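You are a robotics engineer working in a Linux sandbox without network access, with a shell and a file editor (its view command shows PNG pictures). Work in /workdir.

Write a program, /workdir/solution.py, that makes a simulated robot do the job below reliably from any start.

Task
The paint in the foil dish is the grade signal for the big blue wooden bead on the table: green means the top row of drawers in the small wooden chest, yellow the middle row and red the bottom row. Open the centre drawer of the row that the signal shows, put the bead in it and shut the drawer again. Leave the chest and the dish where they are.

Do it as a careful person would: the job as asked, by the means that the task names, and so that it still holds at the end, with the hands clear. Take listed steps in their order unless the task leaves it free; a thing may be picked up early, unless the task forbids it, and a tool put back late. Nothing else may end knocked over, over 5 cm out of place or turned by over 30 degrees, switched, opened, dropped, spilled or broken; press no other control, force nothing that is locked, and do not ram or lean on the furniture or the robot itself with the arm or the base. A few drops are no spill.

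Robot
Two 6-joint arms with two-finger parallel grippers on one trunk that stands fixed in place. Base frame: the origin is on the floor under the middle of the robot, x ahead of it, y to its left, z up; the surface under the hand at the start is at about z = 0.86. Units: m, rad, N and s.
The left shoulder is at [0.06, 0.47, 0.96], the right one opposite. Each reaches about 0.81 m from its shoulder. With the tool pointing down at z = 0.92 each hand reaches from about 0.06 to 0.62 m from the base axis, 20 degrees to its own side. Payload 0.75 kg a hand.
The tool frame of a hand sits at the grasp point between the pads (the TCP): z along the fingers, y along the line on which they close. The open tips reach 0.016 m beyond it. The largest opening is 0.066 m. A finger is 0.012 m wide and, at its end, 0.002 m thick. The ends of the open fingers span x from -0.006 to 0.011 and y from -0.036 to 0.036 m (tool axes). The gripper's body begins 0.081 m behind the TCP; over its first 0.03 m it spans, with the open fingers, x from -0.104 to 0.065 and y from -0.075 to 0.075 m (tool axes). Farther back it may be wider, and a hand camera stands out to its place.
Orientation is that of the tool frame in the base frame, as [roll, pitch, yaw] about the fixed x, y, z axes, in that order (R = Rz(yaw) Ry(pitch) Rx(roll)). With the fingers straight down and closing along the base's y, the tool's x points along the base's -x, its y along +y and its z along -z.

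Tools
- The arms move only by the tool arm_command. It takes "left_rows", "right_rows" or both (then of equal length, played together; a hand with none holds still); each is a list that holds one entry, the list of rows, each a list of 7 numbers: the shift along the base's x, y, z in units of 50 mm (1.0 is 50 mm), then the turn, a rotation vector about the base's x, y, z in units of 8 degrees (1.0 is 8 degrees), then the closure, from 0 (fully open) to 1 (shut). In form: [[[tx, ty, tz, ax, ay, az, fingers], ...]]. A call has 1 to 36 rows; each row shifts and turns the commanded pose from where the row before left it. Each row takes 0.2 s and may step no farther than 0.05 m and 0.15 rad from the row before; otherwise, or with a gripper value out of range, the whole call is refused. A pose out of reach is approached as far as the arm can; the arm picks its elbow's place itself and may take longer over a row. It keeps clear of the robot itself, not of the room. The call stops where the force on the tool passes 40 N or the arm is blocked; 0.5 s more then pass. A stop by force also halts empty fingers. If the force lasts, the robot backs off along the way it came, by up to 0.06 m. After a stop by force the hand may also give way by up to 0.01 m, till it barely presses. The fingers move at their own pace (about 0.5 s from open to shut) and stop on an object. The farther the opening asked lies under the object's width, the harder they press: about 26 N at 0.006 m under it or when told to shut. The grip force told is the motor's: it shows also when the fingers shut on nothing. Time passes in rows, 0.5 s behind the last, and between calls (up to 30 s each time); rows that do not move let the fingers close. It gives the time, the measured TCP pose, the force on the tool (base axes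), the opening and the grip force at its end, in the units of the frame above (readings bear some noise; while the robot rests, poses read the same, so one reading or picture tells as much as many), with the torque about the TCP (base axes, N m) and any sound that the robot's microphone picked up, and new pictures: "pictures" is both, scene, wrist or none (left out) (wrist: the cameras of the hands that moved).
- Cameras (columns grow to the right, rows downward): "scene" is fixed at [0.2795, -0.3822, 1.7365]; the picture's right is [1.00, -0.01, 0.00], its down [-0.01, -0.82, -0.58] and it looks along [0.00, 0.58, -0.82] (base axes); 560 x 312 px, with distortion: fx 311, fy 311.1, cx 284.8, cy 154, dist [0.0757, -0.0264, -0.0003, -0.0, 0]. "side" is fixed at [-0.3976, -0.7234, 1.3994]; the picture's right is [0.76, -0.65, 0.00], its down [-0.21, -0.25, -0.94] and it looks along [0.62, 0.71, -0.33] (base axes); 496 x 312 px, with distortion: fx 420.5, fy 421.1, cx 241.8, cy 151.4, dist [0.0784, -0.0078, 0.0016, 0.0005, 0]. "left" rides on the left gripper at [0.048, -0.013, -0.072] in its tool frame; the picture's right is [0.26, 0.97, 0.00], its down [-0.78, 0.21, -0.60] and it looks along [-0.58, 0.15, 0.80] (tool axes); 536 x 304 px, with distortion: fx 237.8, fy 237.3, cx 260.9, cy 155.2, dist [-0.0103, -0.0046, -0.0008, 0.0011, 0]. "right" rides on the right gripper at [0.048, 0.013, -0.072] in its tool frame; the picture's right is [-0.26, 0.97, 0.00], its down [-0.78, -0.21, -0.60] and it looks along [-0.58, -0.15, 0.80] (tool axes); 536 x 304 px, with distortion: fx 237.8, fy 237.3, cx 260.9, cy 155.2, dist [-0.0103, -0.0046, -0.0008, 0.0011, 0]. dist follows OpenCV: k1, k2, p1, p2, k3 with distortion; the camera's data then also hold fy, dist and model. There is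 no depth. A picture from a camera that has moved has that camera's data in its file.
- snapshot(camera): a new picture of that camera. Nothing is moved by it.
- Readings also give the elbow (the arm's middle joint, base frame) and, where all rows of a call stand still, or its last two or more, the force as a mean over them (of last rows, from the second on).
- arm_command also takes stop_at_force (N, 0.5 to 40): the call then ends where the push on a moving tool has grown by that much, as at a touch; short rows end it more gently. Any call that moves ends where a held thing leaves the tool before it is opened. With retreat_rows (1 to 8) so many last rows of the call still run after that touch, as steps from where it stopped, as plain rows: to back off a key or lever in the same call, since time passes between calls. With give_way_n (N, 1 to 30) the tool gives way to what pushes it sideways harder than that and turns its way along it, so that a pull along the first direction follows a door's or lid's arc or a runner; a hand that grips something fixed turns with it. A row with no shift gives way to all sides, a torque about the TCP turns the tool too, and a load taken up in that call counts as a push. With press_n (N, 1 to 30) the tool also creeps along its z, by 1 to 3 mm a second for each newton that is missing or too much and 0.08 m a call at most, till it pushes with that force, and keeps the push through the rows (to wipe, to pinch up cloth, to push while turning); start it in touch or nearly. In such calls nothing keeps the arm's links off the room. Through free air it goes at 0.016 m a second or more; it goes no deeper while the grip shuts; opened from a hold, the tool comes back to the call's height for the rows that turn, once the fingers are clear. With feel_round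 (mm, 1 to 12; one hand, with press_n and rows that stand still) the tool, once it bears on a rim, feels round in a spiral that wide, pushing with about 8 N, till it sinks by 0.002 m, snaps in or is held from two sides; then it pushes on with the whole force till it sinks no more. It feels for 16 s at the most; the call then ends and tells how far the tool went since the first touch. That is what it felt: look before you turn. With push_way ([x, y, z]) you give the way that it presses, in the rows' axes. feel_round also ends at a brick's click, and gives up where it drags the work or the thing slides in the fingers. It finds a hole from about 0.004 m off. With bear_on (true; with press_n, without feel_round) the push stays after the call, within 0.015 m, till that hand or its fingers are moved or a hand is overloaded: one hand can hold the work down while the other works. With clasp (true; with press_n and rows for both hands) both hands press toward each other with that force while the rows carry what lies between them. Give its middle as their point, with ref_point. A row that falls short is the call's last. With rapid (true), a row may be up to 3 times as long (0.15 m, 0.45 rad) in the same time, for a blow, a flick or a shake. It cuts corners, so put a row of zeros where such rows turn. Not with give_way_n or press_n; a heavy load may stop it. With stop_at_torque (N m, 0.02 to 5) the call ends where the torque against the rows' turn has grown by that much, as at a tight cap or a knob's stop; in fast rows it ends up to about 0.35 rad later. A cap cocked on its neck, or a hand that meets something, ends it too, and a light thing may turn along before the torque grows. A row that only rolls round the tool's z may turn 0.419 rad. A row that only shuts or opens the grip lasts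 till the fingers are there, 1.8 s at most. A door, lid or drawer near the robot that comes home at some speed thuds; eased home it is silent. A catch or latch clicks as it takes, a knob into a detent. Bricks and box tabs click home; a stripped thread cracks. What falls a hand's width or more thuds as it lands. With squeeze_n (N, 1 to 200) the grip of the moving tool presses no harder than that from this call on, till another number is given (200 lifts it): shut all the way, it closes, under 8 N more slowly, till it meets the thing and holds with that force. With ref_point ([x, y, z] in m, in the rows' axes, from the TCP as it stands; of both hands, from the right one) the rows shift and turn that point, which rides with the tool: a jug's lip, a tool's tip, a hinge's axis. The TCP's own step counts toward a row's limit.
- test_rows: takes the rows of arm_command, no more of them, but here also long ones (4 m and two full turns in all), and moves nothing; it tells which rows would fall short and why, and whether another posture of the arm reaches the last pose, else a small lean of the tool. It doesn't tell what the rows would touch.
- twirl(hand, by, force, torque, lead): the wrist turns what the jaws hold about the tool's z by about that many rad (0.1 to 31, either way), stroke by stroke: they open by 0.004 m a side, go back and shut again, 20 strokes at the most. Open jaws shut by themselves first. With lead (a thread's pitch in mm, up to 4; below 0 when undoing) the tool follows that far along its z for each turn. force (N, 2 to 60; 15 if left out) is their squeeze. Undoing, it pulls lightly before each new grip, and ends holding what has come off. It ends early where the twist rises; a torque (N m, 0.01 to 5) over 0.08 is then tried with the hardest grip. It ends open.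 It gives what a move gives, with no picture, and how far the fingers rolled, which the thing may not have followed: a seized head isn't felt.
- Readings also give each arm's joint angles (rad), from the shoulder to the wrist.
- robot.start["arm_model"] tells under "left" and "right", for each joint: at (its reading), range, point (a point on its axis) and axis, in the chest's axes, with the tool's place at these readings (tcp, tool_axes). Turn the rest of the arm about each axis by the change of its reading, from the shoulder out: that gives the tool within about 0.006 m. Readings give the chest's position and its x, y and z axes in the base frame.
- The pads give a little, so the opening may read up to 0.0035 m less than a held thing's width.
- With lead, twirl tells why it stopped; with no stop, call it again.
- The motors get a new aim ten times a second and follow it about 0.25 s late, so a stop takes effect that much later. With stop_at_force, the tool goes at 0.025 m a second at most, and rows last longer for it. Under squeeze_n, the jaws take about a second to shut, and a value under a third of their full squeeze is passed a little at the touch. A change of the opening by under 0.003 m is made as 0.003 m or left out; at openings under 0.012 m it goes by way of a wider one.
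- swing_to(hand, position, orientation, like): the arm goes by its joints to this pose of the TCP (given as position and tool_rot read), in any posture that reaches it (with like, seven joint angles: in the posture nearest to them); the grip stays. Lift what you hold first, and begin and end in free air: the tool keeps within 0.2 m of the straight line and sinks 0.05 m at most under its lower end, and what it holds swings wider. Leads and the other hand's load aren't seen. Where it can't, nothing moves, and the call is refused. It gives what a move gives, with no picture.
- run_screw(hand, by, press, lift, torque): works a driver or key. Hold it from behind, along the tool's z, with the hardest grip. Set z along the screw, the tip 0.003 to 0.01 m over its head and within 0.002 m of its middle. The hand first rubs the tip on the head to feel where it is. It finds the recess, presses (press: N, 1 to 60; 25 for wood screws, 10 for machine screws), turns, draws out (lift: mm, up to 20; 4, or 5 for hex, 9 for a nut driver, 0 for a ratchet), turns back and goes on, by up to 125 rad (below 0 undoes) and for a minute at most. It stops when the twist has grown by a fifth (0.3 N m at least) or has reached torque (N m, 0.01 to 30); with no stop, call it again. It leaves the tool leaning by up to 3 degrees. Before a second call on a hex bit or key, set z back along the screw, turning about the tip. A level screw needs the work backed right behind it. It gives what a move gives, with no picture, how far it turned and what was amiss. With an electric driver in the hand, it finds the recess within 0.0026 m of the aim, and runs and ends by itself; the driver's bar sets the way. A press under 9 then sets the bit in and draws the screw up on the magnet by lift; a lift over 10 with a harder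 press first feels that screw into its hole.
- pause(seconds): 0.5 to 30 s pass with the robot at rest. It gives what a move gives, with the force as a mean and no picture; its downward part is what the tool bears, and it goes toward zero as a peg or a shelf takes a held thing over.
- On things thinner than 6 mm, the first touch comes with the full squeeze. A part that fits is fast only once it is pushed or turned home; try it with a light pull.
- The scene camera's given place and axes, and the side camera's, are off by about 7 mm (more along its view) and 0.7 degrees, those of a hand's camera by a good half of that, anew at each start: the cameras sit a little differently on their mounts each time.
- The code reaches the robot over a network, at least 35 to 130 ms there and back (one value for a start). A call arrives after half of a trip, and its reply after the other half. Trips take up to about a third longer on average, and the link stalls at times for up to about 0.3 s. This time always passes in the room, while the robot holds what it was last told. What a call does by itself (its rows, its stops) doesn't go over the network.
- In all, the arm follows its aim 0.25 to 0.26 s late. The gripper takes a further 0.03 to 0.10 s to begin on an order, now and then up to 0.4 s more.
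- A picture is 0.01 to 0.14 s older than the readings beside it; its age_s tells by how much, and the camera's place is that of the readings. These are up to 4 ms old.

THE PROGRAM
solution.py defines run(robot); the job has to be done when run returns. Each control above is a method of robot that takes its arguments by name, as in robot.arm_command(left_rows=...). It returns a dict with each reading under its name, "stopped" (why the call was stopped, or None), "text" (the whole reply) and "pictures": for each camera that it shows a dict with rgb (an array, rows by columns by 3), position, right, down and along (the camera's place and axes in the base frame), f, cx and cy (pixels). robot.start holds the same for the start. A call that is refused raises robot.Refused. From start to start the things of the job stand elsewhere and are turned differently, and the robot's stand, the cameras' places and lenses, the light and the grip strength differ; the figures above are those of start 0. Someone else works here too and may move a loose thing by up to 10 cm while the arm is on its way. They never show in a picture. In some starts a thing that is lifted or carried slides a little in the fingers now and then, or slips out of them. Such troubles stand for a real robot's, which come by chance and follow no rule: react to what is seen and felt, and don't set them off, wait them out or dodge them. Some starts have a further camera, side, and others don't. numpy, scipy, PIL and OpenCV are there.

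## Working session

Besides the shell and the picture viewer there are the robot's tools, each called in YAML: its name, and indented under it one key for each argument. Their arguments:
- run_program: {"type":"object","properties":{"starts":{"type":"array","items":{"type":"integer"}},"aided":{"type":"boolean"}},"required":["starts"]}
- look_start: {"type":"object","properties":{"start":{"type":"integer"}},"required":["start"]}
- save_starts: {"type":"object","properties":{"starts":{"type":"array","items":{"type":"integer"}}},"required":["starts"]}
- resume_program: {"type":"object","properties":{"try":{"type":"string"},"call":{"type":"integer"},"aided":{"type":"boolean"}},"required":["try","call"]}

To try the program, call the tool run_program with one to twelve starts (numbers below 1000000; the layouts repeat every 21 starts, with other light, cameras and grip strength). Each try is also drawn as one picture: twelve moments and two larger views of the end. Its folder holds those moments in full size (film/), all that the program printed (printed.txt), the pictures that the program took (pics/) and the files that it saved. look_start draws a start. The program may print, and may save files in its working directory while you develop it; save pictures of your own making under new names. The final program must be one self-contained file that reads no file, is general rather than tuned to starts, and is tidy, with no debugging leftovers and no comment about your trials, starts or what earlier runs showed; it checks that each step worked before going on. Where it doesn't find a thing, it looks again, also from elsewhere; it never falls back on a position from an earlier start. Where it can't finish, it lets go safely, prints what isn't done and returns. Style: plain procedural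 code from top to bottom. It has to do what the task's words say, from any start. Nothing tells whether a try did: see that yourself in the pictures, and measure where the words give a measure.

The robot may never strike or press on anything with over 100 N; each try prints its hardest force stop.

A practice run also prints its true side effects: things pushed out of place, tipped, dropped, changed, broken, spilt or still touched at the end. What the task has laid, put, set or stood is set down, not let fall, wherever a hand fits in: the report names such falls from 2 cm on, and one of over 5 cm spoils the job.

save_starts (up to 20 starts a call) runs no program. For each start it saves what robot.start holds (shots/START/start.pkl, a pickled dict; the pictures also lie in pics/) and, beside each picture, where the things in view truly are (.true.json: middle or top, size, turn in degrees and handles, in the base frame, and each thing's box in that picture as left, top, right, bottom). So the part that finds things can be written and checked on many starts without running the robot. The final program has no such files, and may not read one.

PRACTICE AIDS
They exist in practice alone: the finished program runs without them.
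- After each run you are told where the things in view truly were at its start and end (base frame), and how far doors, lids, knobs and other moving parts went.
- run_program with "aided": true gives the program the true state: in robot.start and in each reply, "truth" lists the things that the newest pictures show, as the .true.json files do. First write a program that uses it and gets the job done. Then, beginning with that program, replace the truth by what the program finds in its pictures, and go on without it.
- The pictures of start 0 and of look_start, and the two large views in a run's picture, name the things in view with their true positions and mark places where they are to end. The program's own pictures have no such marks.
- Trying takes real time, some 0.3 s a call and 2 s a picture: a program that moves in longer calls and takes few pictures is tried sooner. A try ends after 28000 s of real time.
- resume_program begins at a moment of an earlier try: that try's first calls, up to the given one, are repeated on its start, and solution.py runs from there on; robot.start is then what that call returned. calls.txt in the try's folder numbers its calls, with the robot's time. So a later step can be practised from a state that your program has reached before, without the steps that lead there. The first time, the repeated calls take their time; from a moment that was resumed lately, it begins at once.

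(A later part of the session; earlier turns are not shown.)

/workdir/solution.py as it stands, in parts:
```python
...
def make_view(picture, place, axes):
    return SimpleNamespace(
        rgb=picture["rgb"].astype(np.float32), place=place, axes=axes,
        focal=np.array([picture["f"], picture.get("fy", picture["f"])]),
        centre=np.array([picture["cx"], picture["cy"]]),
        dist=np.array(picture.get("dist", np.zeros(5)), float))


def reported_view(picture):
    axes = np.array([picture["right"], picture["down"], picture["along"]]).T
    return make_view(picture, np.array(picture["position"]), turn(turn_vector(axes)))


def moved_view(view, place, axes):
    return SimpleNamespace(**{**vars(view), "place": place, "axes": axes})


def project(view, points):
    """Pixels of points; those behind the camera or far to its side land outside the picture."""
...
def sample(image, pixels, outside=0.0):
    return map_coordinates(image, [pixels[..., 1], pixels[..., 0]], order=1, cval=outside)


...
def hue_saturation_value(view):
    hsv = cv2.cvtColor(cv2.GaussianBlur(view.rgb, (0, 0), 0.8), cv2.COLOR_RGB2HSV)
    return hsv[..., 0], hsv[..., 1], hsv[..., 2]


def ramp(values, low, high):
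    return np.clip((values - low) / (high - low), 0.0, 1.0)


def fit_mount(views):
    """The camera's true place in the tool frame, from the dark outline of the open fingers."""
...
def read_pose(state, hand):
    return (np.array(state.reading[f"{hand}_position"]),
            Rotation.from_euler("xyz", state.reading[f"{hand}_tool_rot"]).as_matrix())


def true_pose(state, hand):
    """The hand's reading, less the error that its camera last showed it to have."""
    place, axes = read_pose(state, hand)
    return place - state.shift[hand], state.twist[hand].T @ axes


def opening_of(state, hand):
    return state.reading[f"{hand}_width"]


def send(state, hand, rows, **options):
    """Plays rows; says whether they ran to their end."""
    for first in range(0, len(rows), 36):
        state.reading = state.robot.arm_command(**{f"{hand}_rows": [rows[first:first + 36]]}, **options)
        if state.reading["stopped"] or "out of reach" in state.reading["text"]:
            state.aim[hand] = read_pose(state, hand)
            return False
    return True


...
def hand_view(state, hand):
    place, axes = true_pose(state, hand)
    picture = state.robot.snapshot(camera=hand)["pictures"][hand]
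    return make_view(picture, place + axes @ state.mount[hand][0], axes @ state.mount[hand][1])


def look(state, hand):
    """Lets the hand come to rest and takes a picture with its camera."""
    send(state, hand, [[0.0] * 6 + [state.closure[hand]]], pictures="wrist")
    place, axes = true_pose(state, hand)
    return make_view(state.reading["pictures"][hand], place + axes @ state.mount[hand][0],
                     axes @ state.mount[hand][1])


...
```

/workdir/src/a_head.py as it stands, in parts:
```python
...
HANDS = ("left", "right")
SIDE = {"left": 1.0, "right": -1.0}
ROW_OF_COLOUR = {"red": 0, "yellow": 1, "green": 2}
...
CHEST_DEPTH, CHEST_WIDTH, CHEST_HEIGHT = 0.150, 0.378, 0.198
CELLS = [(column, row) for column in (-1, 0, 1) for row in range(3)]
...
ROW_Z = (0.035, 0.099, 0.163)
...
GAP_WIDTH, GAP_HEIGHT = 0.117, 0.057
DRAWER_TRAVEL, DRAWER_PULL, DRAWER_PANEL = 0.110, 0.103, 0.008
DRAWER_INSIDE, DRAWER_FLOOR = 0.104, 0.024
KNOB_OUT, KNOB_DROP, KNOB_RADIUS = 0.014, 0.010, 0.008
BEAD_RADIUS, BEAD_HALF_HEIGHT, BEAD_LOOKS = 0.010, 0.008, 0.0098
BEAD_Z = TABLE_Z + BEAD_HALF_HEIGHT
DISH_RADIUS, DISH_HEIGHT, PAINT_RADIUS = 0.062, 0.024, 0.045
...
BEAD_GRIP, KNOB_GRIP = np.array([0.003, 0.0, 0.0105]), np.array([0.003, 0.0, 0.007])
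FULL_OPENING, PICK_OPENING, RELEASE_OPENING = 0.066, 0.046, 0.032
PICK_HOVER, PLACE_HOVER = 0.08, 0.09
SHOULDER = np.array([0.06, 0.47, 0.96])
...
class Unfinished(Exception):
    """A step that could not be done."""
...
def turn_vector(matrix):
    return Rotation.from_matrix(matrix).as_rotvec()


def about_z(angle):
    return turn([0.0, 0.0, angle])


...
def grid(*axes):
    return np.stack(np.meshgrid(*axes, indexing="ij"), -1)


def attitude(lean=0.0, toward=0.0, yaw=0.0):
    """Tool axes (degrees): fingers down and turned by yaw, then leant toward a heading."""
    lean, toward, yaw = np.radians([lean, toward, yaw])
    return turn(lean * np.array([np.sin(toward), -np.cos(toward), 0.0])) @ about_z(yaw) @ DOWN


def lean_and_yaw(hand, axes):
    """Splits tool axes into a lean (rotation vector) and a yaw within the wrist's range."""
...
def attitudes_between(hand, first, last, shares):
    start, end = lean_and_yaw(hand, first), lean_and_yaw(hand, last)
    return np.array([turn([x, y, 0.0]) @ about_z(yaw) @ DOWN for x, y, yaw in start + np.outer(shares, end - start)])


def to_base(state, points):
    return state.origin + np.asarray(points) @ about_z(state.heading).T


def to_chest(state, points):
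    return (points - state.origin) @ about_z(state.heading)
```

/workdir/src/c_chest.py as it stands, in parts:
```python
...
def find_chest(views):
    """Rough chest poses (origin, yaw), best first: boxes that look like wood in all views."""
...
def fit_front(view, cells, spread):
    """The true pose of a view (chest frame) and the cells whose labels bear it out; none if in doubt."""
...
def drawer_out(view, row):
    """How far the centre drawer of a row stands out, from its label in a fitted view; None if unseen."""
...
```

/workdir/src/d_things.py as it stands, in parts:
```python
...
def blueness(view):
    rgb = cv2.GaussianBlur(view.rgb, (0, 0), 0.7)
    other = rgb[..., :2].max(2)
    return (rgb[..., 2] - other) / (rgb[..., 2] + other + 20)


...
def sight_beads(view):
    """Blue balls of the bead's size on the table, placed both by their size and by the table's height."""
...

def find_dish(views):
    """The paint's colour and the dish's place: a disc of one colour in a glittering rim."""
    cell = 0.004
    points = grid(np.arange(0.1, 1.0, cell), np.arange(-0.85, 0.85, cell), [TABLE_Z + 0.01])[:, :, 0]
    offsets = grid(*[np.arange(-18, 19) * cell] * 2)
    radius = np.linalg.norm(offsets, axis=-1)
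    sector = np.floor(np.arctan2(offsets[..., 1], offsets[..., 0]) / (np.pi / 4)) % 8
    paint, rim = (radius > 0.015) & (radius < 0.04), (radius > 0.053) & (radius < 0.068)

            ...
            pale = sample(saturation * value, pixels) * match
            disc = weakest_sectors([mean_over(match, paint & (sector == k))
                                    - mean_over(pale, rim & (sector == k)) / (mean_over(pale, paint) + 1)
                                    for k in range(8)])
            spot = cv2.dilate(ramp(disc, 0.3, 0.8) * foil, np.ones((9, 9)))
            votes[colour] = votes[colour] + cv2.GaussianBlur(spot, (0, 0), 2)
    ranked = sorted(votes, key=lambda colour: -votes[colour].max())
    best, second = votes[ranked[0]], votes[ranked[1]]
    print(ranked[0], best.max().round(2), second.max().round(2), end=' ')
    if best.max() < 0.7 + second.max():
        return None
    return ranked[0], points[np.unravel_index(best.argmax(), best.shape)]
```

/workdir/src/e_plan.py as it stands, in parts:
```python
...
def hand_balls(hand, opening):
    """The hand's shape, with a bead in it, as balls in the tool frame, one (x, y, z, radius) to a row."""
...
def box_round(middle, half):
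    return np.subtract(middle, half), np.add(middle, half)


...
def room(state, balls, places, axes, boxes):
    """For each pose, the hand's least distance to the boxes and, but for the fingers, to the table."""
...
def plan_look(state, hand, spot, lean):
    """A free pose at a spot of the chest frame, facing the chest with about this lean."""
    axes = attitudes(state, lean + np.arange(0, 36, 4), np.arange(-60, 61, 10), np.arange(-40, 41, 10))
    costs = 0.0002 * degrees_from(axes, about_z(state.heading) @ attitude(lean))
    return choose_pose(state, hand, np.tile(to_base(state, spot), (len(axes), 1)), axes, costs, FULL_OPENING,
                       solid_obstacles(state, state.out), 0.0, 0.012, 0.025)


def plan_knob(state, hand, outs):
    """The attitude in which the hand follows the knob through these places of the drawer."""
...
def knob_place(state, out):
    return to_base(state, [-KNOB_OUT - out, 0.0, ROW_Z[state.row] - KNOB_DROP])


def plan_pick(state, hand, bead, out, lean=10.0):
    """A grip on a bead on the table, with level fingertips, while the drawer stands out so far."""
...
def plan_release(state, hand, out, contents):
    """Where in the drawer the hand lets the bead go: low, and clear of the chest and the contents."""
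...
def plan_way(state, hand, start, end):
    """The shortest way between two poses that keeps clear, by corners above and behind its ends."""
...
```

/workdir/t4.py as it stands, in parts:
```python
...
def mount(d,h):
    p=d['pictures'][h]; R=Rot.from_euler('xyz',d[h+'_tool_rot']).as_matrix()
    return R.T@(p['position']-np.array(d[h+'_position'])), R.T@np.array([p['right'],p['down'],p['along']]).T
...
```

```bash
cd /workdir && cat >> src/c_chest.py <<'E'

def drawer_cells(view, row, out):
    """Cells that fill the open part of a drawer (chest frame): their middles, pixels and which are in sight."""
    floor, rim = ROW_Z[row] - DRAWER_FLOOR, ROW_Z[row] + GAP_HEIGHT / 2
    points = grid(np.arange(DRAWER_PANEL - out + 0.003, 0.0, DRAWER_CELL),
                  np.arange(-0.048, 0.049, DRAWER_CELL), np.arange(floor + 0.001, rim - 0.008, DRAWER_CELL))
    at_rim = points + (view.place - points) * (rim - points[..., 2:]) / (view.place[2] - points[..., 2:])
    pixels = project(view, points)
    seen = ((at_rim[..., 0] > DRAWER_PANEL - out + 0.002) & (np.abs(at_rim[..., 1]) < DRAWER_INSIDE / 2 + 0.004)
            & (sample(view.rgb.max(2), pixels) > 35))
    return points, pixels, seen


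def see_contents(views, row, out):
    """Boxes on what stands in the drawer: from its floor up to where a view shows bare wood."""
    bare, covered = False, False
    for view in views:
        points, pixels, seen = drawer_cells(view, row, out)
        hue, saturation, _ = hue_saturation_value(view)
        wood_hue = np.median(hue[(saturation > 0.4) & (np.abs(hue - 35) < 20)])
        wood = (hue > wood_hue - 18) & (hue < wood_hue + 9) & (saturation > 0.33)
        wood = cv2.morphologyEx(wood.astype(np.uint8), cv2.MORPH_OPEN, np.ones((5, 5)))
        is_wood = sample(wood.astype(np.float32), pixels) > 0.5
        bare, covered = bare | (seen & is_wood), covered | (seen & ~is_wood)
    filled = np.cumprod(~bare, 2).astype(bool)
    levels = filled.sum(2) * (filled & covered)[..., :3].any(2)
    return [(points[i, j, 0] - DRAWER_CELL / 2, points[i, j, levels[i, j] - 1] + DRAWER_CELL / 2)
            for i, j in np.argwhere(levels)]


def blue_in_drawer(view, row, out):
    """For each cell of the drawer's floor, whether a view shows blue just above it."""
    _, pixels, seen = drawer_cells(view, row, out)
    return ((sample(blueness(view), pixels) > 0.2) & seen)[..., 1:4].any(2)


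E
sed -i 's/^DRAWER_INSIDE, DRAWER_FLOOR = 0.104, 0.024/DRAWER_INSIDE, DRAWER_FLOOR, DRAWER_CELL = 0.104, 0.024, 0.004/' src/a_head.py
python - <<'E'
s=open('/workdir/src/d_things.py').read()
s=s.replace("    print(ranked[0], best.max().round(2), second.max().round(2), end=' ')\n","")
s=s.replace("def find_dish(views):",'''def find_bead(views, allowed):
    """The allowed place on the table where the views agree best on a bead; None if they leave doubt."""
    sightings = [(index, sighting.by_table, ramp(sighting.roundness, 0.78, 0.92) * ramp(sighting.misfit, 1.0, 0.6)
                  * (1.0 if np.linalg.norm(sighting.by_table - view.place) < 0.6 else 0.6))
                 for index, view in enumerate(views) for sighting in sight_beads(view) if allowed(sighting.by_table)]
    best_vote, best = 0.75, None
    for _, place, _ in sightings:
        near = [sighting for sighting in sightings if np.linalg.norm(sighting[1] - place) < 0.05]
        vote = sum(max(weight for index, _, weight in near if index == view) for view in {item[0] for item in near})
        if vote > best_vote:
            best_vote, best = vote, np.average([item[1] for item in near], 0, [item[2] for item in near])
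    return best


def find_dish(views):''')
open('/workdir/src/d_things.py','w').write(s)
E
cat > src/f_move.py <<'E'
# ---------------------------------------------------------------- moving

def read_pose(state, hand):
    return (np.array(state.reading[f"{hand}_position"]),
            Rotation.from_euler("xyz", state.reading[f"{hand}_tool_rot"]).as_matrix())


def true_pose(state, hand):
    """The hand's reading, less the error that its camera last showed it to have."""
    place, axes = read_pose(state, hand)
    return place - state.shift[hand], state.twist[hand].T @ axes


def opening_of(state, hand):
    return state.reading[f"{hand}_width"]


def send(state, hand, rows, **options):
    """Plays rows; says whether they ran to their end."""
    for first in range(0, len(rows), 36):
        state.reading = state.robot.arm_command(**{f"{hand}_rows": [rows[first:first + 36]]}, **options)
        astray = first + 36 >= len(rows) and np.linalg.norm(read_pose(state, hand)[0] - state.aim[hand][0]) > 0.03
        if state.reading["stopped"] or "out of reach" in state.reading["text"] or astray:
            state.aim[hand] = read_pose(state, hand)
            return False
    return True


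def command(state, hand, poses, step):
    """Leads the hand's commanded pose straight from each of the poses to the next."""
    rows = []
    for place, axes in poses:
        start, before = state.aim[hand]
        swing = lean_and_yaw(hand, axes) - lean_and_yaw(hand, before)
        sweep = np.linalg.norm(swing[:2]) + abs(swing[2])
        count = int(np.ceil(max(np.linalg.norm(place - start) / step, sweep / 0.14) - 1e-6))
        for now in attitudes_between(hand, before, axes, np.linspace(0, 1, count + 1)[1:]):
            rows.append([*((place - start) / count / 0.05).tolist(),
                         *(np.degrees(turn_vector(now @ before.T)) / 8).tolist(), state.closure[hand]])
            before = now
        state.aim[hand] = (place, axes)
    return send(state, hand, rows)


def move(state, hand, poses, step=0.03):
    """Moves the hand through true poses, as nearly as its soft joints follow."""
    return command(state, hand, [(place + state.shift[hand], state.twist[hand] @ axes) for place, axes in poses], step)


def nudge(state, hand, by, step=0.01):
    place, axes = state.aim[hand]
    return command(state, hand, [(place + by, axes)], step)


def travel(state, hand, place, axes):
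    """Takes the hand to a true pose on a way that keeps clear of the chest, the dish and the table."""
    return move(state, hand, plan_way(state, hand, true_pose(state, hand), (place, axes)))


def settle(state, hand, place, within=0.0015, tries=6):
    """Eases the hand to a true place, taking up what the soft joints leave of the way; gives the miss."""
    for _ in range(tries):
        miss = place - true_pose(state, hand)[0]
        strain = state.aim[hand][0] - read_pose(state, hand)[0]
        if np.linalg.norm(miss) < within or np.linalg.norm(strain) > 0.018 or not nudge(state, hand, 0.85 * miss):
            break
    return np.linalg.norm(place - true_pose(state, hand)[0])


def set_fingers(state, hand, opening):
    closure = float(1 - opening / FULL_OPENING)
    if closure != state.closure[hand]:
        state.closure[hand] = closure
        send(state, hand, [[0.0] * 6 + [closure]] * 2)


def holds(state, hand):
    """Whether the shut fingers stand on something as wide as the bead or a knob."""
    return state.closure[hand] == 1 and 0.011 < opening_of(state, hand) < 0.024


def look(state, hand):
    """Lets the hand come to rest and takes a picture with its camera."""
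    send(state, hand, [[0.0] * 6 + [state.closure[hand]]], pictures="wrist")
    place, axes = true_pose(state, hand)
    return make_view(state.reading["pictures"][hand], place + axes @ state.mount[hand][0],
                     axes @ state.mount[hand][1])


def fixed_views(state):
    return [reported_view(state.robot.snapshot(camera=name)["pictures"][name])
            for name in ("scene", "side") if name in state.robot.start["pictures"]]


def station(hand, index):
    """The poses high over the table from which a hand looks round; the first is its resting place."""
    x, y, lean, toward = STATIONS[index]
    return np.array([x, y * SIDE[hand], STATION_Z]), attitude(lean, toward * SIDE[hand], toward * SIDE[hand])


def rest(state, hand):
    if np.linalg.norm(true_pose(state, hand)[0] - station(hand, 0)[0]) > 0.05:
        travel(state, hand, *station(hand, 0))


def take_over(state, hand):
    """Gives a hand the space before the chest."""
    rest(state, HANDS[hand == "left"])


def new_state(robot):
    state = SimpleNamespace(robot=robot, reading=robot.start, aim={}, closure={}, mount={}, shift={}, twist={},
                            origin=None, heading=None, dish=None, bead=None, row=None, out=0.0,
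                            todo=["open the drawer", "put the bead in", "shut the drawer"])
    for hand in HANDS:
        place, axes = state.aim[hand] = read_pose(state, hand)
        camera = reported_view(robot.start["pictures"][hand])
        state.mount[hand] = (axes.T @ (camera.place - place), axes.T @ camera.axes)
        state.closure[hand], state.shift[hand], state.twist[hand] = 0.0, np.zeros(3), np.eye(3)
    return state


E
sed -i 's/^DOWN = np.diag.*/&\n\n# Places to look from (x, y, lean, direction of the lean), for the left hand; mirrored for the right.\nSTATIONS = ((0.25, 0.42, 4, 0), (0.21, 0.23, 15, 0), (0.17, 0.10, 2, -25), (0.24, 0.32, 20, -50), (0.26, 0.50, 15, 25))\nSTATION_Z = 1.16/' src/a_head.py
cat > src/g_steps.py <<'E'
# ---------------------------------------------------------------- the steps

def calibrate_cameras(state, views):
    """Finds where each hand's camera truly sits, from the fingers in its pictures."""
    for hand, view in views.items():
        place, axes = state.mount[hand]
        start = make_view(state.robot.start["pictures"][hand], place, axes)
        state.mount[hand] = (fit_mount([moved_view(view, place, axes), start]), axes)
        view.place = view.place + view.axes @ axes.T @ (state.mount[hand][0] - place)


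def survey(state):
    """Finds the chest, the dish with its colour and the bead, from more and more places if need be."""
    views = []
    for index in range(1, len(STATIONS)):
        seen = {}
        for hand in HANDS:
            move(state, hand, [station(hand, index)])
            seen[hand] = look(state, hand)
            move(state, hand, [station(hand, 0)])
        if not views:
            calibrate_cameras(state, seen)
            seen.update({hand + " at rest": look(state, hand) for hand in HANDS})
            views += fixed_views(state)
        views += seen.values()
        chest, dish, state.bead = find_chest(views), find_dish(views), find_bead(views, within_reach)
        missing = [name for name, found in (("chest", chest), ("dish", dish), ("bead", state.bead)) if found is None]
        if not missing:
            (state.origin, state.heading), (colour, state.dish) = chest, dish
            state.row = ROW_OF_COLOUR[colour]
            print(f"The paint is {colour}.")
            return
    raise Unfinished(f"no {' and no '.join(missing)} found")


def within_reach(place):
    return place[0] > 0.1 and min(np.linalg.norm(place - SHOULDER * [1, SIDE[hand], 1]) for hand in HANDS) < 0.72


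def look_at_front(state, hand, spread):
    """A picture of the chest's front with its pose in the chest frame, and the cells that confirm that pose."""
    view = look(state, hand)
    view = moved_view(view, to_chest(state, view.place), about_z(-state.heading) @ view.axes)
    fitted, cells = fit_front(view, [cell for cell in CELLS if cell != (0, state.row) or not state.out], spread)
    return (fitted if cells else view), cells


def adopt(state, hand, view):
    """Takes the error of a hand's readings from the fitted view that its camera has now."""
    axes = about_z(state.heading) @ view.axes @ state.mount[hand][1].T
    place, read_axes = read_pose(state, hand)
    state.shift[hand] = place - (to_base(state, view.place) - axes @ state.mount[hand][0])
    state.twist[hand] = read_axes @ axes.T


def face_chest(state, hand, relocate=False):
    """Looks at the whole front, to find the hand's error or, with relocate, the chest's place."""
    take_over(state, hand)
    set_fingers(state, hand, FULL_OPENING)
    for spot, lean in FRONT_SPOTS:
        pose = plan_look(state, hand, spot, lean)
        if pose is None or not travel(state, hand, pose.place, pose.axes):
            continue
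        view, cells = look_at_front(state, hand, 0.07)
        if not cells:
            continue
        if relocate:
            place, axes = true_pose(state, hand)
            turned = axes @ state.mount[hand][1] @ view.axes.T
            state.heading = np.arctan2(turned[1, 0] - turned[0, 1], turned[0, 0] + turned[1, 1])
            state.origin[:2] = (place + axes @ state.mount[hand][0] - about_z(state.heading) @ view.place)[:2]
        if all(len(set(indices)) == 3 for indices in zip(*cells)):
            adopt(state, hand, view)
            return view
    raise Unfinished("the chest's front can't be made out")


def approach(state, hand, place, axes, back):
    """Goes to a pose near the chest, finding the hand's error in that attitude from farther back first."""
    set_fingers(state, hand, FULL_OPENING)
    outward = -about_z(state.heading)[:, 0]
    for distance, spread in ((back, 0.028), (back + 0.04, 0.04), (back + 0.08, 0.05)):
        travel(state, hand, place + distance * outward, axes)
        far, cells = look_at_front(state, hand, spread)
        if cells:
            break
    else:
        raise Unfinished("the chest's front can't be made out")
    adopt(state, hand, far)
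    far.reading = read_pose(state, hand)[0]
    move(state, hand, [(place, axes)], 0.02)
    near, cells = look_at_front(state, hand, 0.012)
    if cells:
        adopt(state, hand, near)
    return far, near, bool(cells)


def grip_knob(state, hand, goal):
    """Takes the knob between the fingers; says whether they have it."""
    plan = plan_knob(state, hand, (state.out, goal))
    if plan is None:
        raise Unfinished("the knob is out of reach")
    axes = plan.axes[0]
    far, near, located = approach(state, hand, plan.places[0] + about_z(state.heading) @ [-0.035, 0, 0.01], axes, 0.065)
    if located:
        read, seen = read_pose(state, hand)[0] - far.reading, near.place - far.place
        state.heading = np.arctan2(read[1], read[0]) - np.arctan2(seen[1], seen[0])
        adopt(state, hand, near)
    place = knob_place(state, state.out) - true_pose(state, hand)[1] @ KNOB_GRIP
    settle(state, hand, place - 0.025 * about_z(state.heading)[:, 0], 0.003)
    if settle(state, hand, place) < 0.004:
        set_fingers(state, hand, 0.0)
    return holds(state, hand)


def slide_drawer(state, hand, goal):
    """Moves the drawer by its knob till it stands out by goal, and lets go."""
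    gripped = grip_knob(state, hand, goal)
    inward, across = about_z(state.heading).T[:2]
    start, start_out, aside, stuck = read_pose(state, hand)[0], state.out, 0.0, 0
    way = np.sign(start_out - goal)
    while gripped and stuck < 3 and way * (state.out - goal) > 0.0007:
        left = way * (state.out - goal)
        stride = np.clip(0.6 * left, 0.002, 0.025)
        moved = read_pose(state, hand)[0] - start
        follow = 0.7 * (moved @ across - aside)
        aside += follow
        gripped = nudge(state, hand, way * stride * inward + follow * across, 0.006) and holds(state, hand)
        state.out = start_out - (read_pose(state, hand)[0] - start) @ inward
        stuck = stuck + 1 if left - way * (state.out - goal) < 0.3 * stride else 0
    set_fingers(state, hand, FULL_OPENING)
    nudge(state, hand, -0.04 * inward + [0, 0, 0.012], 0.015)


def look_into_drawer(state, hand):
    """Two views into the open drawer, a slanting and a steep one; they also tell how far it stands out."""
    pose = plan_look(state, hand, (-0.075, 0.0, max(0.15, ROW_Z[state.row] + 0.08)), 8)
    if pose is None:
        raise Unfinished("the hand can't get over the drawer")
    far, near, _ = approach(state, hand, pose.place, pose.axes, 0.06)
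    outs = [out for out in (drawer_out(view, state.row) for view in (far, near)) if out is not None]
    if outs:
        state.out = outs[0]
    return [far, near]


def open_drawer(state, hand):
    """Pulls the drawer out and plans where the bead is to be let go in it."""
    take_over(state, hand)
    for _ in range(3):
        slide_drawer(state, hand, DRAWER_PULL)
        views = look_into_drawer(state, hand)
        if state.out > DRAWER_PULL - 0.008:
            break
    else:
        raise Unfinished("the drawer doesn't open")
    release = plan_release(state, hand, state.out, see_contents(views, state.row, state.out))
    if release is None:
        raise Unfinished("the bead has no room in the drawer")
    release.blue = blue_in_drawer(views[1], state.row, DRAWER_PULL)
    approach(state, hand, release.place - PLACE_HOVER * release.axes[:, 2], release.axes, 0.06)
    release.error = state.shift[hand], state.twist[hand]
    return release


def shut_drawer(state, hand):
    take_over(state, hand)
    for attempt in range(4):
        slide_drawer(state, hand, -0.0005 - 0.001 * attempt)
        out = drawer_out(face_chest(state, hand), state.row)
        if out is not None:
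            state.out = out if out > 0.002 else 0.0
            if not state.out:
                return
    raise Unfinished("the drawer doesn't shut")


def sight_bead(state, hand):
    """Updates the bead's place from a close look; says whether it was seen."""
    sightings = [sighting for sighting in sight_beads(look(state, hand))
                 if sighting.roundness > 0.7 and np.linalg.norm(sighting.by_size - state.bead) < 0.14]
    if not sightings:
        return False
    place = max(sightings, key=lambda sighting: sighting.roundness + 5 * sighting.by_size[2]).by_size
    state.shift[hand] = state.shift[hand] + [0, 0, place[2] - BEAD_Z]
    state.bead = np.array([place[0], place[1], BEAD_Z])
    return True


def pick_bead(state, plan):
    """Goes down on the bead by sight, grips it and lifts it; says whether the hand has it."""
    hand, axes, planned = plan.hand, plan.axes, state.bead
    take_over(state, hand)
    set_fingers(state, hand, PICK_OPENING)
    travel(state, hand, plan.place - PICK_HOVER * axes[:, 2], axes)
    for back in (0.03, 0.008, 0.0, 0.0, 0.0, 0.0):
        if not sight_bead(state, hand):
            state.bead_seen = False
            break
        if np.linalg.norm(state.bead - planned) > 0.015:
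            break
        place, now = true_pose(state, hand)
        target = state.bead + [0, 0, 0.0005] - now @ BEAD_GRIP
        if np.linalg.norm(target - place) < 0.0025:
            set_fingers(state, hand, 0.0)
            break
        settle(state, hand, target - back * now[:, 2], 0.0015 + 0.1 * back)
    above = state.bead - axes @ BEAD_GRIP - PICK_HOVER * axes[:, 2]
    place = true_pose(state, hand)[0]
    nudge(state, hand, (above - place) @ axes[:, 2] * axes[:, 2] + [0, 0, 0.01], 0.015)
    return holds(state, hand)


def let_go_at(state, hand, place, axes, hover):
    """Carries the bead to a pose and opens the fingers there; says whether it got there in them."""
    travel(state, hand, place - hover * axes[:, 2], axes)
    for back in (hover, 0.6 * hover, 0.15 * hover, 0.0):
        if holds(state, hand):
            settle(state, hand, place - back * axes[:, 2], 0.0015 + 0.02 * back, 4)
    arrived = holds(state, hand)
    set_fingers(state, hand, RELEASE_OPENING)
    below = (true_pose(state, hand)[0] - place) @ axes[:, 2] + hover
    nudge(state, hand, -np.clip(below, 0, hover) * axes[:, 2], 0.012)
    return arrived


def bead_in_drawer(state, hand, release):
    blue = blue_in_drawer(look_into_drawer(state, hand)[1], state.row, DRAWER_PULL)
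    before = cv2.dilate(release.blue.astype(np.uint8), np.ones((3, 3)))
    return (blue & (before == 0)).sum() >= 6


def search_bead(state):
    """Looks for a bead that is no longer where it was seen."""
    def allowed(place):
        x, y, _ = to_chest(state, place)
        hidden = x > 0 and abs(y) < CHEST_WIDTH / 2 or x > -state.out and abs(y) < GAP_WIDTH / 2 and state.row == 0
        return within_reach(place) and not hidden and np.linalg.norm(place - state.bead) < 0.4

    hands = sorted(HANDS, key=lambda hand: -SIDE[hand] * state.bead[1])
    views = []
    for index in range(1, len(STATIONS)):
        for hand in hands:
            take_over(state, hand)
            set_fingers(state, hand, FULL_OPENING)
            travel(state, hand, *station(hand, index))
            views += [look(state, hand)] + ([] if views else fixed_views(state))
            found = find_bead(views, allowed)
            if found is not None:
                state.bead, state.bead_seen = found, True
                return True
    return False


def plan_fetch(state, hand, bead):
    """The hand's grip on the bead with the drawer open; None if it has none, or the bead bars the opening."""
    if not state.out:
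        knob = plan_knob(state, hand, np.linspace(0, DRAWER_PULL + 0.06, 12))
        boxes = [box_round(to_chest(state, bead), BEAD_RADIUS + 0.015)]
        if knob and room(state, hand_balls(hand, FULL_OPENING), knob.places + [0, 0, 0.0], knob.axes, boxes, ).min() < 0.004:
            return None
    return plan_pick(state, hand, bead, state.out or DRAWER_PULL)


def hand_over(state, plan, taker):
    """Moves the bead to a spot before the chest from which the other hand, or the same, can fetch it."""
    nearest = min(state.bead[0], state.dish[0] - DISH_RADIUS + BEAD_RADIUS)
    best_score, best = -np.inf, None
    for spot in to_base(state, grid((-0.1, -0.13, -0.16), np.arange(-0.18, 0.19, 0.03), (BEAD_HALF_HEIGHT,)).reshape(-1, 3)):
        if spot[0] >= nearest:
            fetch = plan_fetch(state, taker, spot)
            put = fetch and plan_pick(state, plan.hand, spot, state.out, np.degrees(np.arccos(-plan.axes[2, 2])))
            if put and fetch.score + put.score > best_score:
                best_score, best = fetch.score + put.score, (spot, put)
    if best is None:
        return False
    spot, put = best
    if pick_bead(state, plan):
        state.bead = spot
        state.bead_seen = let_go_at(state, plan.hand, put.place + [0, 0, 0.001], put.axes, PICK_HOVER)
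    return True


def choose_hand(state):
    """The hand that reaches the knob and has the most room in the open drawer."""
    plans = [plan_release(state, hand, DRAWER_PULL, []) for hand in HANDS if plan_knob(state, hand, (0, DRAWER_PULL))]
    plans = [plan for plan in plans if plan]
    if not plans:
        raise Unfinished("the drawer is out of reach")
    return max(plans, key=lambda plan: plan.score).hand


def put_bead_in(state, hand):
    """Opens the drawer and gets the bead into it, wherever the bead has got to meanwhile."""
    release = None
    state.bead_seen = True
    for _ in range(14):
        if not state.bead_seen and not search_bead(state):
            if not state.out:
                raise Unfinished("the bead is lost")
            shut_drawer(state, hand)
            continue
        fetch = plan_fetch(state, hand, state.bead)
        if fetch and not state.out:
            release = open_drawer(state, hand)
        elif fetch:
            if pick_bead(state, fetch):
                state.shift[hand], state.twist[hand] = release.error
                let_go_at(state, hand, release.place, release.axes, PLACE_HOVER)
                state.bead_seen = False
                if bead_in_drawer(state, hand, release):
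                    return
        else:
            plans = [plan for plan in (plan_pick(state, helper, state.bead, state.out) for helper in HANDS) if plan]
            if not (plans and hand_over(state, max(plans, key=lambda plan: plan.score), hand)):
                if not state.out:
                    raise Unfinished("the bead is out of reach")
                shut_drawer(state, hand)
    raise Unfinished("the bead doesn't stay in the fingers")


def run(robot):
    state = new_state(robot)
    try:
        survey(state)
        hand = choose_hand(state)
        face_chest(state, hand, relocate=True)
        put_bead_in(state, hand)
        shut_drawer(state, hand)
        rest(state, hand)
        print("The bead is in its drawer and the drawer is shut.")
    except (Unfinished, robot.Refused) as problem:
        print("Not done:", problem)
E
sed -i 's/^STATION_Z = 1.16/&\n# Places (chest frame) and leans from which a hand sees the whole front.\nFRONT_SPOTS = (((-0.225, 0.0, 0.23), 35), ((-0.25, 0.0, 0.25), 33), ((-0.22, 0.04, 0.26), 28), ((-0.22, -0.04, 0.26), 28))/' src/a_head.py
cat > dbg.py <<'E'

# ---- development logging
import pickle as _pk, time as _tm
np.set_printoptions(precision=1,suppress=True,linewidth=200)
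LOG=[]; STACK=['']; EXTRA=[]
class Rec:
    def __init__(s,robot): s.r=robot; s.start=robot.start; s.Refused=robot.Refused; LOG.append(('start',dict(robot.start)))
    def __getattr__(s,n):
        f=getattr(s.r,n)
        def g(**k):
            r=f(**k); LOG.append((STACK[-1],dict(r,args=k,fn=n)))
            notes=[l for l in r['text'].split('\n') if 'heard' in l or 'out of reach' in l]
            if r.get('stopped') or notes: say('!!',r.get('stopped'),[l[:150] for l in notes])
            return r
        return g
OUT=[]
def say(*a): OUT.append(f"{len(LOG)-1:3d} "+'  '*(len(STACK)-1)+' '.join(map(str,a)))
def mm(x): return (np.array(x)*1000).round(1)
def desc(state,p):
    if not p: return None
    ly=np.degrees(lean_and_yaw(p.hand,p.axes))
    return f"{p.hand} at {mm(to_chest(state,p.place+p.axes@BEAD_GRIP))} lean {np.hypot(*ly[:2]):.0f} toward {np.degrees(np.arctan2(ly[0],-ly[1])):.0f} yaw {ly[2]:.0f} score {p.score*1000:.1f}"
def wrap(name,after=None,push=True):
    f=globals()[name]
    def g(*a,**k):
        if push: say(name); STACK.append(name)
        try: r=f(*a,**k)
        finally:
            if push: STACK.pop()
        if after:
            t=after(r,*a,**k)
            if t is not None: say('->',name,t)
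        return r
    globals()[name]=g
def _front(r,s,h,*a,**k):
    EXTRA.append((len(LOG)-1,h,r[0].place,r[0].axes,s.out)); return f"{len(r[1])} {getattr(r[0],'n',None)}"
wrap('survey',lambda r,s:f"chest {mm(s.origin)} {np.degrees(s.heading):.1f} dish {mm(s.dish)} bead {mm(s.bead)}")
wrap('face_chest',lambda r,s,*a,**k:f"chest {mm(s.origin)} {np.degrees(s.heading):.1f}")
wrap('look_at_front',_front,False)
wrap('adopt',lambda r,s,h,v:f"shift {mm(s.shift[h])} twist {np.degrees(turn_vector(s.twist[h]))}",False)
wrap('grip_knob',lambda r,s,h,g:f"{r} w {opening_of(s,h)} heading {np.degrees(s.heading):.1f}")
wrap('slide_drawer',lambda r,s,*a:f"out {mm(s.out)}")
wrap('drawer_out',lambda r,*a:f"{None if r is None else mm(r)}",False)
wrap('look_into_drawer')
wrap('see_contents',lambda r,*a:(EXTRA.append(('contents',r)),len(r))[1],False)
wrap('plan_release',lambda r,s,*a:f"{desc(s,r)}",False)
wrap('open_drawer'); wrap('shut_drawer'); wrap('hand_over',lambda r,*a:r)
wrap('search_bead',lambda r,s:f"{r} {mm(s.bead)}")
wrap('sight_bead',lambda r,s,h:f"{r} {mm(s.bead)} shiftz {mm(s.shift[h][2])} in tool {mm((s.bead-true_pose(s,h)[0])@true_pose(s,h)[1])}",False)
wrap('pick_bead',lambda r,s,p:f"{r} w {opening_of(s,p.hand)} {desc(s,p)}")
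wrap('let_go_at',lambda r,*a:r); wrap('bead_in_drawer',lambda r,*a:r)
wrap('settle',lambda r,s,h,*a:f"miss {mm(r)} lead {mm(s.aim[h][0]-read_pose(s,h)[0])} F {s.reading[h+'_contact_force']}" if r>0.003 else None,False)
_run=run
def run(robot):
    t=_tm.process_time()
    try: _run(Rec(robot))
    finally:
        _pk.dump(LOG,open('log.pkl','wb')); _pk.dump(EXTRA,open('extra.pkl','wb')); open('trace.txt','w').write('\n'.join(OUT)+'\n')
        print('calls',len(LOG),'time',[r['time'] for _,r in LOG if 'time' in r][-1],'cpu',round(_tm.process_time()-t))
E
cat > build.sh <<'E'
#!/bin/sh
# build.sh [extra dev files]
cd /workdir && cat src/*.py "$@" > solution.py && python -c "import ast;ast.parse(open('solution.py').read())" && wc -l solution.py
E
chmod +x build.sh; ./build.sh dbg.py
```

```text
1166 solution.py
```

run_program:
  starts: [5]

```text
start 5: the program ran to its end; ended at 141 s after 88 calls; force stops 0; side effects: none; picture: runs/007_start5/film.png
truly, at the start (base frame, m): blanks drawer middle [0.535, 0.04, 0.949], slid to 0.0 (shut 0.0, open 0.11); big bead middle [0.34, -0.16, 0.868], turned -180.0 degrees; badges drawer middle [0.535, -0.084, 1.013], slid to 0.0 (shut 0.0, open 0.11); pictures drawer middle [0.535, 0.164, 1.013], slid to 0.0 (shut 0.0, open 0.11); beads drawer middle [0.535, 0.04, 1.013], slid to 0.0 (shut 0.0, open 0.11); pegs drawer middle [0.535, -0.084, 0.949], slid to 0.0 (shut 0.0, open 0.11); foil dish middle [0.35, -0.34, 0.872], turned -180.0 degrees; buttons drawer middle [0.535, 0.164, 0.949], slid to 0.0 (shut 0.0, open 0.11); glue stick cap middle [0.54, -0.32, 0.943], turned -90.0 degrees; small wooden chest middle [0.54, 0.04, 0.959], turned -180.0 degrees; erasers drawer middle [0.535,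 -0.084, 0.885], slid to 0.0 (shut 0.0, open 0.11); glue stick middle [0.54, -0.32, 0.904], turned -90.0 degrees; corks drawer middle [0.535, 0.164, 0.885], slid to 0.0 (shut 0.0, open 0.11); spools drawer middle [0.535, 0.04, 0.885], slid to 0.0 (shut 0.0, open 0.11); blunt pencil middle [0.558, -0.222, 0.864], turned -91.0 degrees; blunt pencil middle [0.578, -0.191, 0.864], turned -97.0 degrees
truly, at the end (base frame, m): blanks drawer middle [0.535, 0.038, 0.949], slid to 0.0 (shut 0.0, open 0.11); big bead middle [0.515, 0.038, 0.945], turned -63.0 degrees; foil dish middle [0.35, -0.34, 0.872], turned -180.0 degrees; glue stick cap middle [0.54, -0.32, 0.943], turned -90.0 degrees; pictures drawer middle [0.534, 0.162, 1.013], slid to 0.0 (shut 0.0, open 0.11); rubber stamp middle [0.54, -0.42, 0.899], turned -102.0 degrees; glue stick middle [0.54, -0.32, 0.904], turned -90.0 degrees; buttons drawer middle [0.534, 0.162, 0.949], slid to 0.0 (shut 0.0, open 0.11); flower painting middle [0.555, 0.32, 0.86], turned -169.0 degrees
truly, parts that move: blanks drawer slides from 0 (shut) to 110 (open) mm: 0 at the start, 0 to 103.7 on the way, 0 at the end; badges drawer slides from 0 (shut) to 110 (open) mm: 0 at the start, 0 to 0 on the way, 0 at the end; pictures drawer slides from 0 (shut) to 110 (open) mm: 0 at the start, 0 to 0 on the way, 0 at the end; beads drawer slides from 0 (shut) to 110 (open) mm: 0 at the start, 0 to 0 on the way, 0 at the end; pegs drawer slides from 0 (shut) to 110 (open) mm: 0 at the start, 0 to 0 on the way, 0 at the end; buttons drawer slides from 0 (shut) to 110 (open) mm: 0 at the start, 0 to 0 on the way, 0 at the end; erasers drawer slides from 0 (shut) to 110 (open) mm: 0 at the start, 0 to 0 on the way, 0 at the end;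 corks drawer slides from 0 (shut) to 110 (open) mm: 0 at the start, 0 to 0 on the way, 0 at the end
The paint is yellow.
The bead is in its drawer and the drawer is shut.
calls 89 time 140.8 cpu 30
```

```bash
cd /workdir && cat runs/007_start5/trace.txt
```

```text
  0 survey
 10 -> survey chest [485.4  37.8 860. ] -6.0 dish [ 352. -342.  870.] bead [ 337.8 -164.6  868. ]
 10 -> plan_release left at [-48.  -0.  87.] lean 16 toward -6 yaw -6 score 9.3
 10 -> plan_release right at [-32.  18.  91.] lean 36 toward 24 yaw -6 score 3.9
 10 face_chest
 12   -> look_at_front 7 (197, 134)
 12   -> adopt shift [ 0.9 -0.2  2.9] twist [-0.5 -2.   0. ]
 12 -> face_chest chest [462.3  31.  860. ] -1.0
 12 open_drawer
 12   slide_drawer
 12     grip_knob
 14       -> look_at_front 7 (178, 146)
 14       -> adopt shift [-1.6 -1.3  3.2] twist [-0.2 -1.4 -1.3]
 16       -> look_at_front 4 (127, 91)
 16       -> adopt shift [-1.8 -0.3  3.3] twist [-0.  -1.4 -1.2]
 16       -> adopt shift [-1.8 -0.5  3.3] twist [-0.  -1.4 -1. ]
 21     -> grip_knob True w 0.0168 heading -1.2
 31   -> slide_drawer out 103.8
 31   look_into_drawer
 33     -> look_at_front 3 (63, 55)
 33     -> adopt shift [3.3 1.2 0.7] twist [-0.  -1.9  1.1]
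 35     -> look_at_front 5 (93, 41)
 35     -> adopt shift [2.9 3.2 0.8] twist [ 0.1 -1.8  1.1]
 35     -> drawer_out 104.0
 35     -> drawer_out 103.8
 35   -> see_contents 130
 35   -> plan_release left at [-29.   0.  91.] lean 20 toward -1 yaw -1 score 8.8
 37   -> look_at_front 4 (75, 65)
 37   -> adopt shift [3.1 1.8 2.1] twist [-0.2 -1.7  0.7]
 39   -> look_at_front 5 (121, 45)
 39   -> adopt shift [2.9 3.3 1.8] twist [ 0.  -1.8  0.9]
 39 pick_bead
 42   -> sight_bead True [ 329.  -169.8  868. ] shiftz 4.5 in tool [ 4.  -7.7 90.1]
 45   -> sight_bead True [ 334.6 -171.5  868. ] shiftz 0.8 in tool [ 0.8  1.9 47.6]
 48   -> sight_bead True [ 334.1 -169.7  868. ] shiftz 1.4 in tool [ 4.6  1.  17.3]
 51   -> sight_bead True [ 335.2 -170.1  868. ] shiftz 1.0 in tool [ 2.4  0.3 12.1]
 53 -> pick_bead True w 0.0185 left at [-120.5 -198.1    8. ] lean 39 toward -41 yaw -41 score 20.2
 53 let_go_at
 62 -> let_go_at True
 62 bead_in_drawer
 62   look_into_drawer
 65     -> look_at_front 2 (47, 37)
 65     -> adopt shift [2.9 1.6 0.1] twist [-0.2 -2.2  0.9]
 67     -> look_at_front 5 (94, 41)
 67     -> adopt shift [3.1 3.1 0.9] twist [ 0.1 -1.9  1.1]
 67     -> drawer_out 103.5
 67     -> drawer_out 103.8
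 67 -> bead_in_drawer True
 67 shut_drawer
 67   slide_drawer
 67     grip_knob
 69       -> look_at_front 5 (140, 119)
 69       -> adopt shift [-1.4 -4.5  2.9] twist [-0.6 -1.3 -0.9]
 71       -> look_at_front 4 (113, 91)
 71       -> adopt shift [-1.2 -3.5  2.9] twist [-0.3 -1.4 -0.9]
 71       -> adopt shift [-1.3 -6.6  2.9] twist [-0.4 -1.4  0.2]
 76     -> grip_knob True w 0.0168 heading -2.3
 85   -> slide_drawer out -0.4
 85   face_chest
 87     -> look_at_front 6 (168, 114)
 87     -> adopt shift [  1.9 -10.5   3.3] twist [-0.7 -1.8  1.9]
 87   -> face_chest chest [462.3  31.  860. ] -2.3
 87   -> drawer_out 0.3
```

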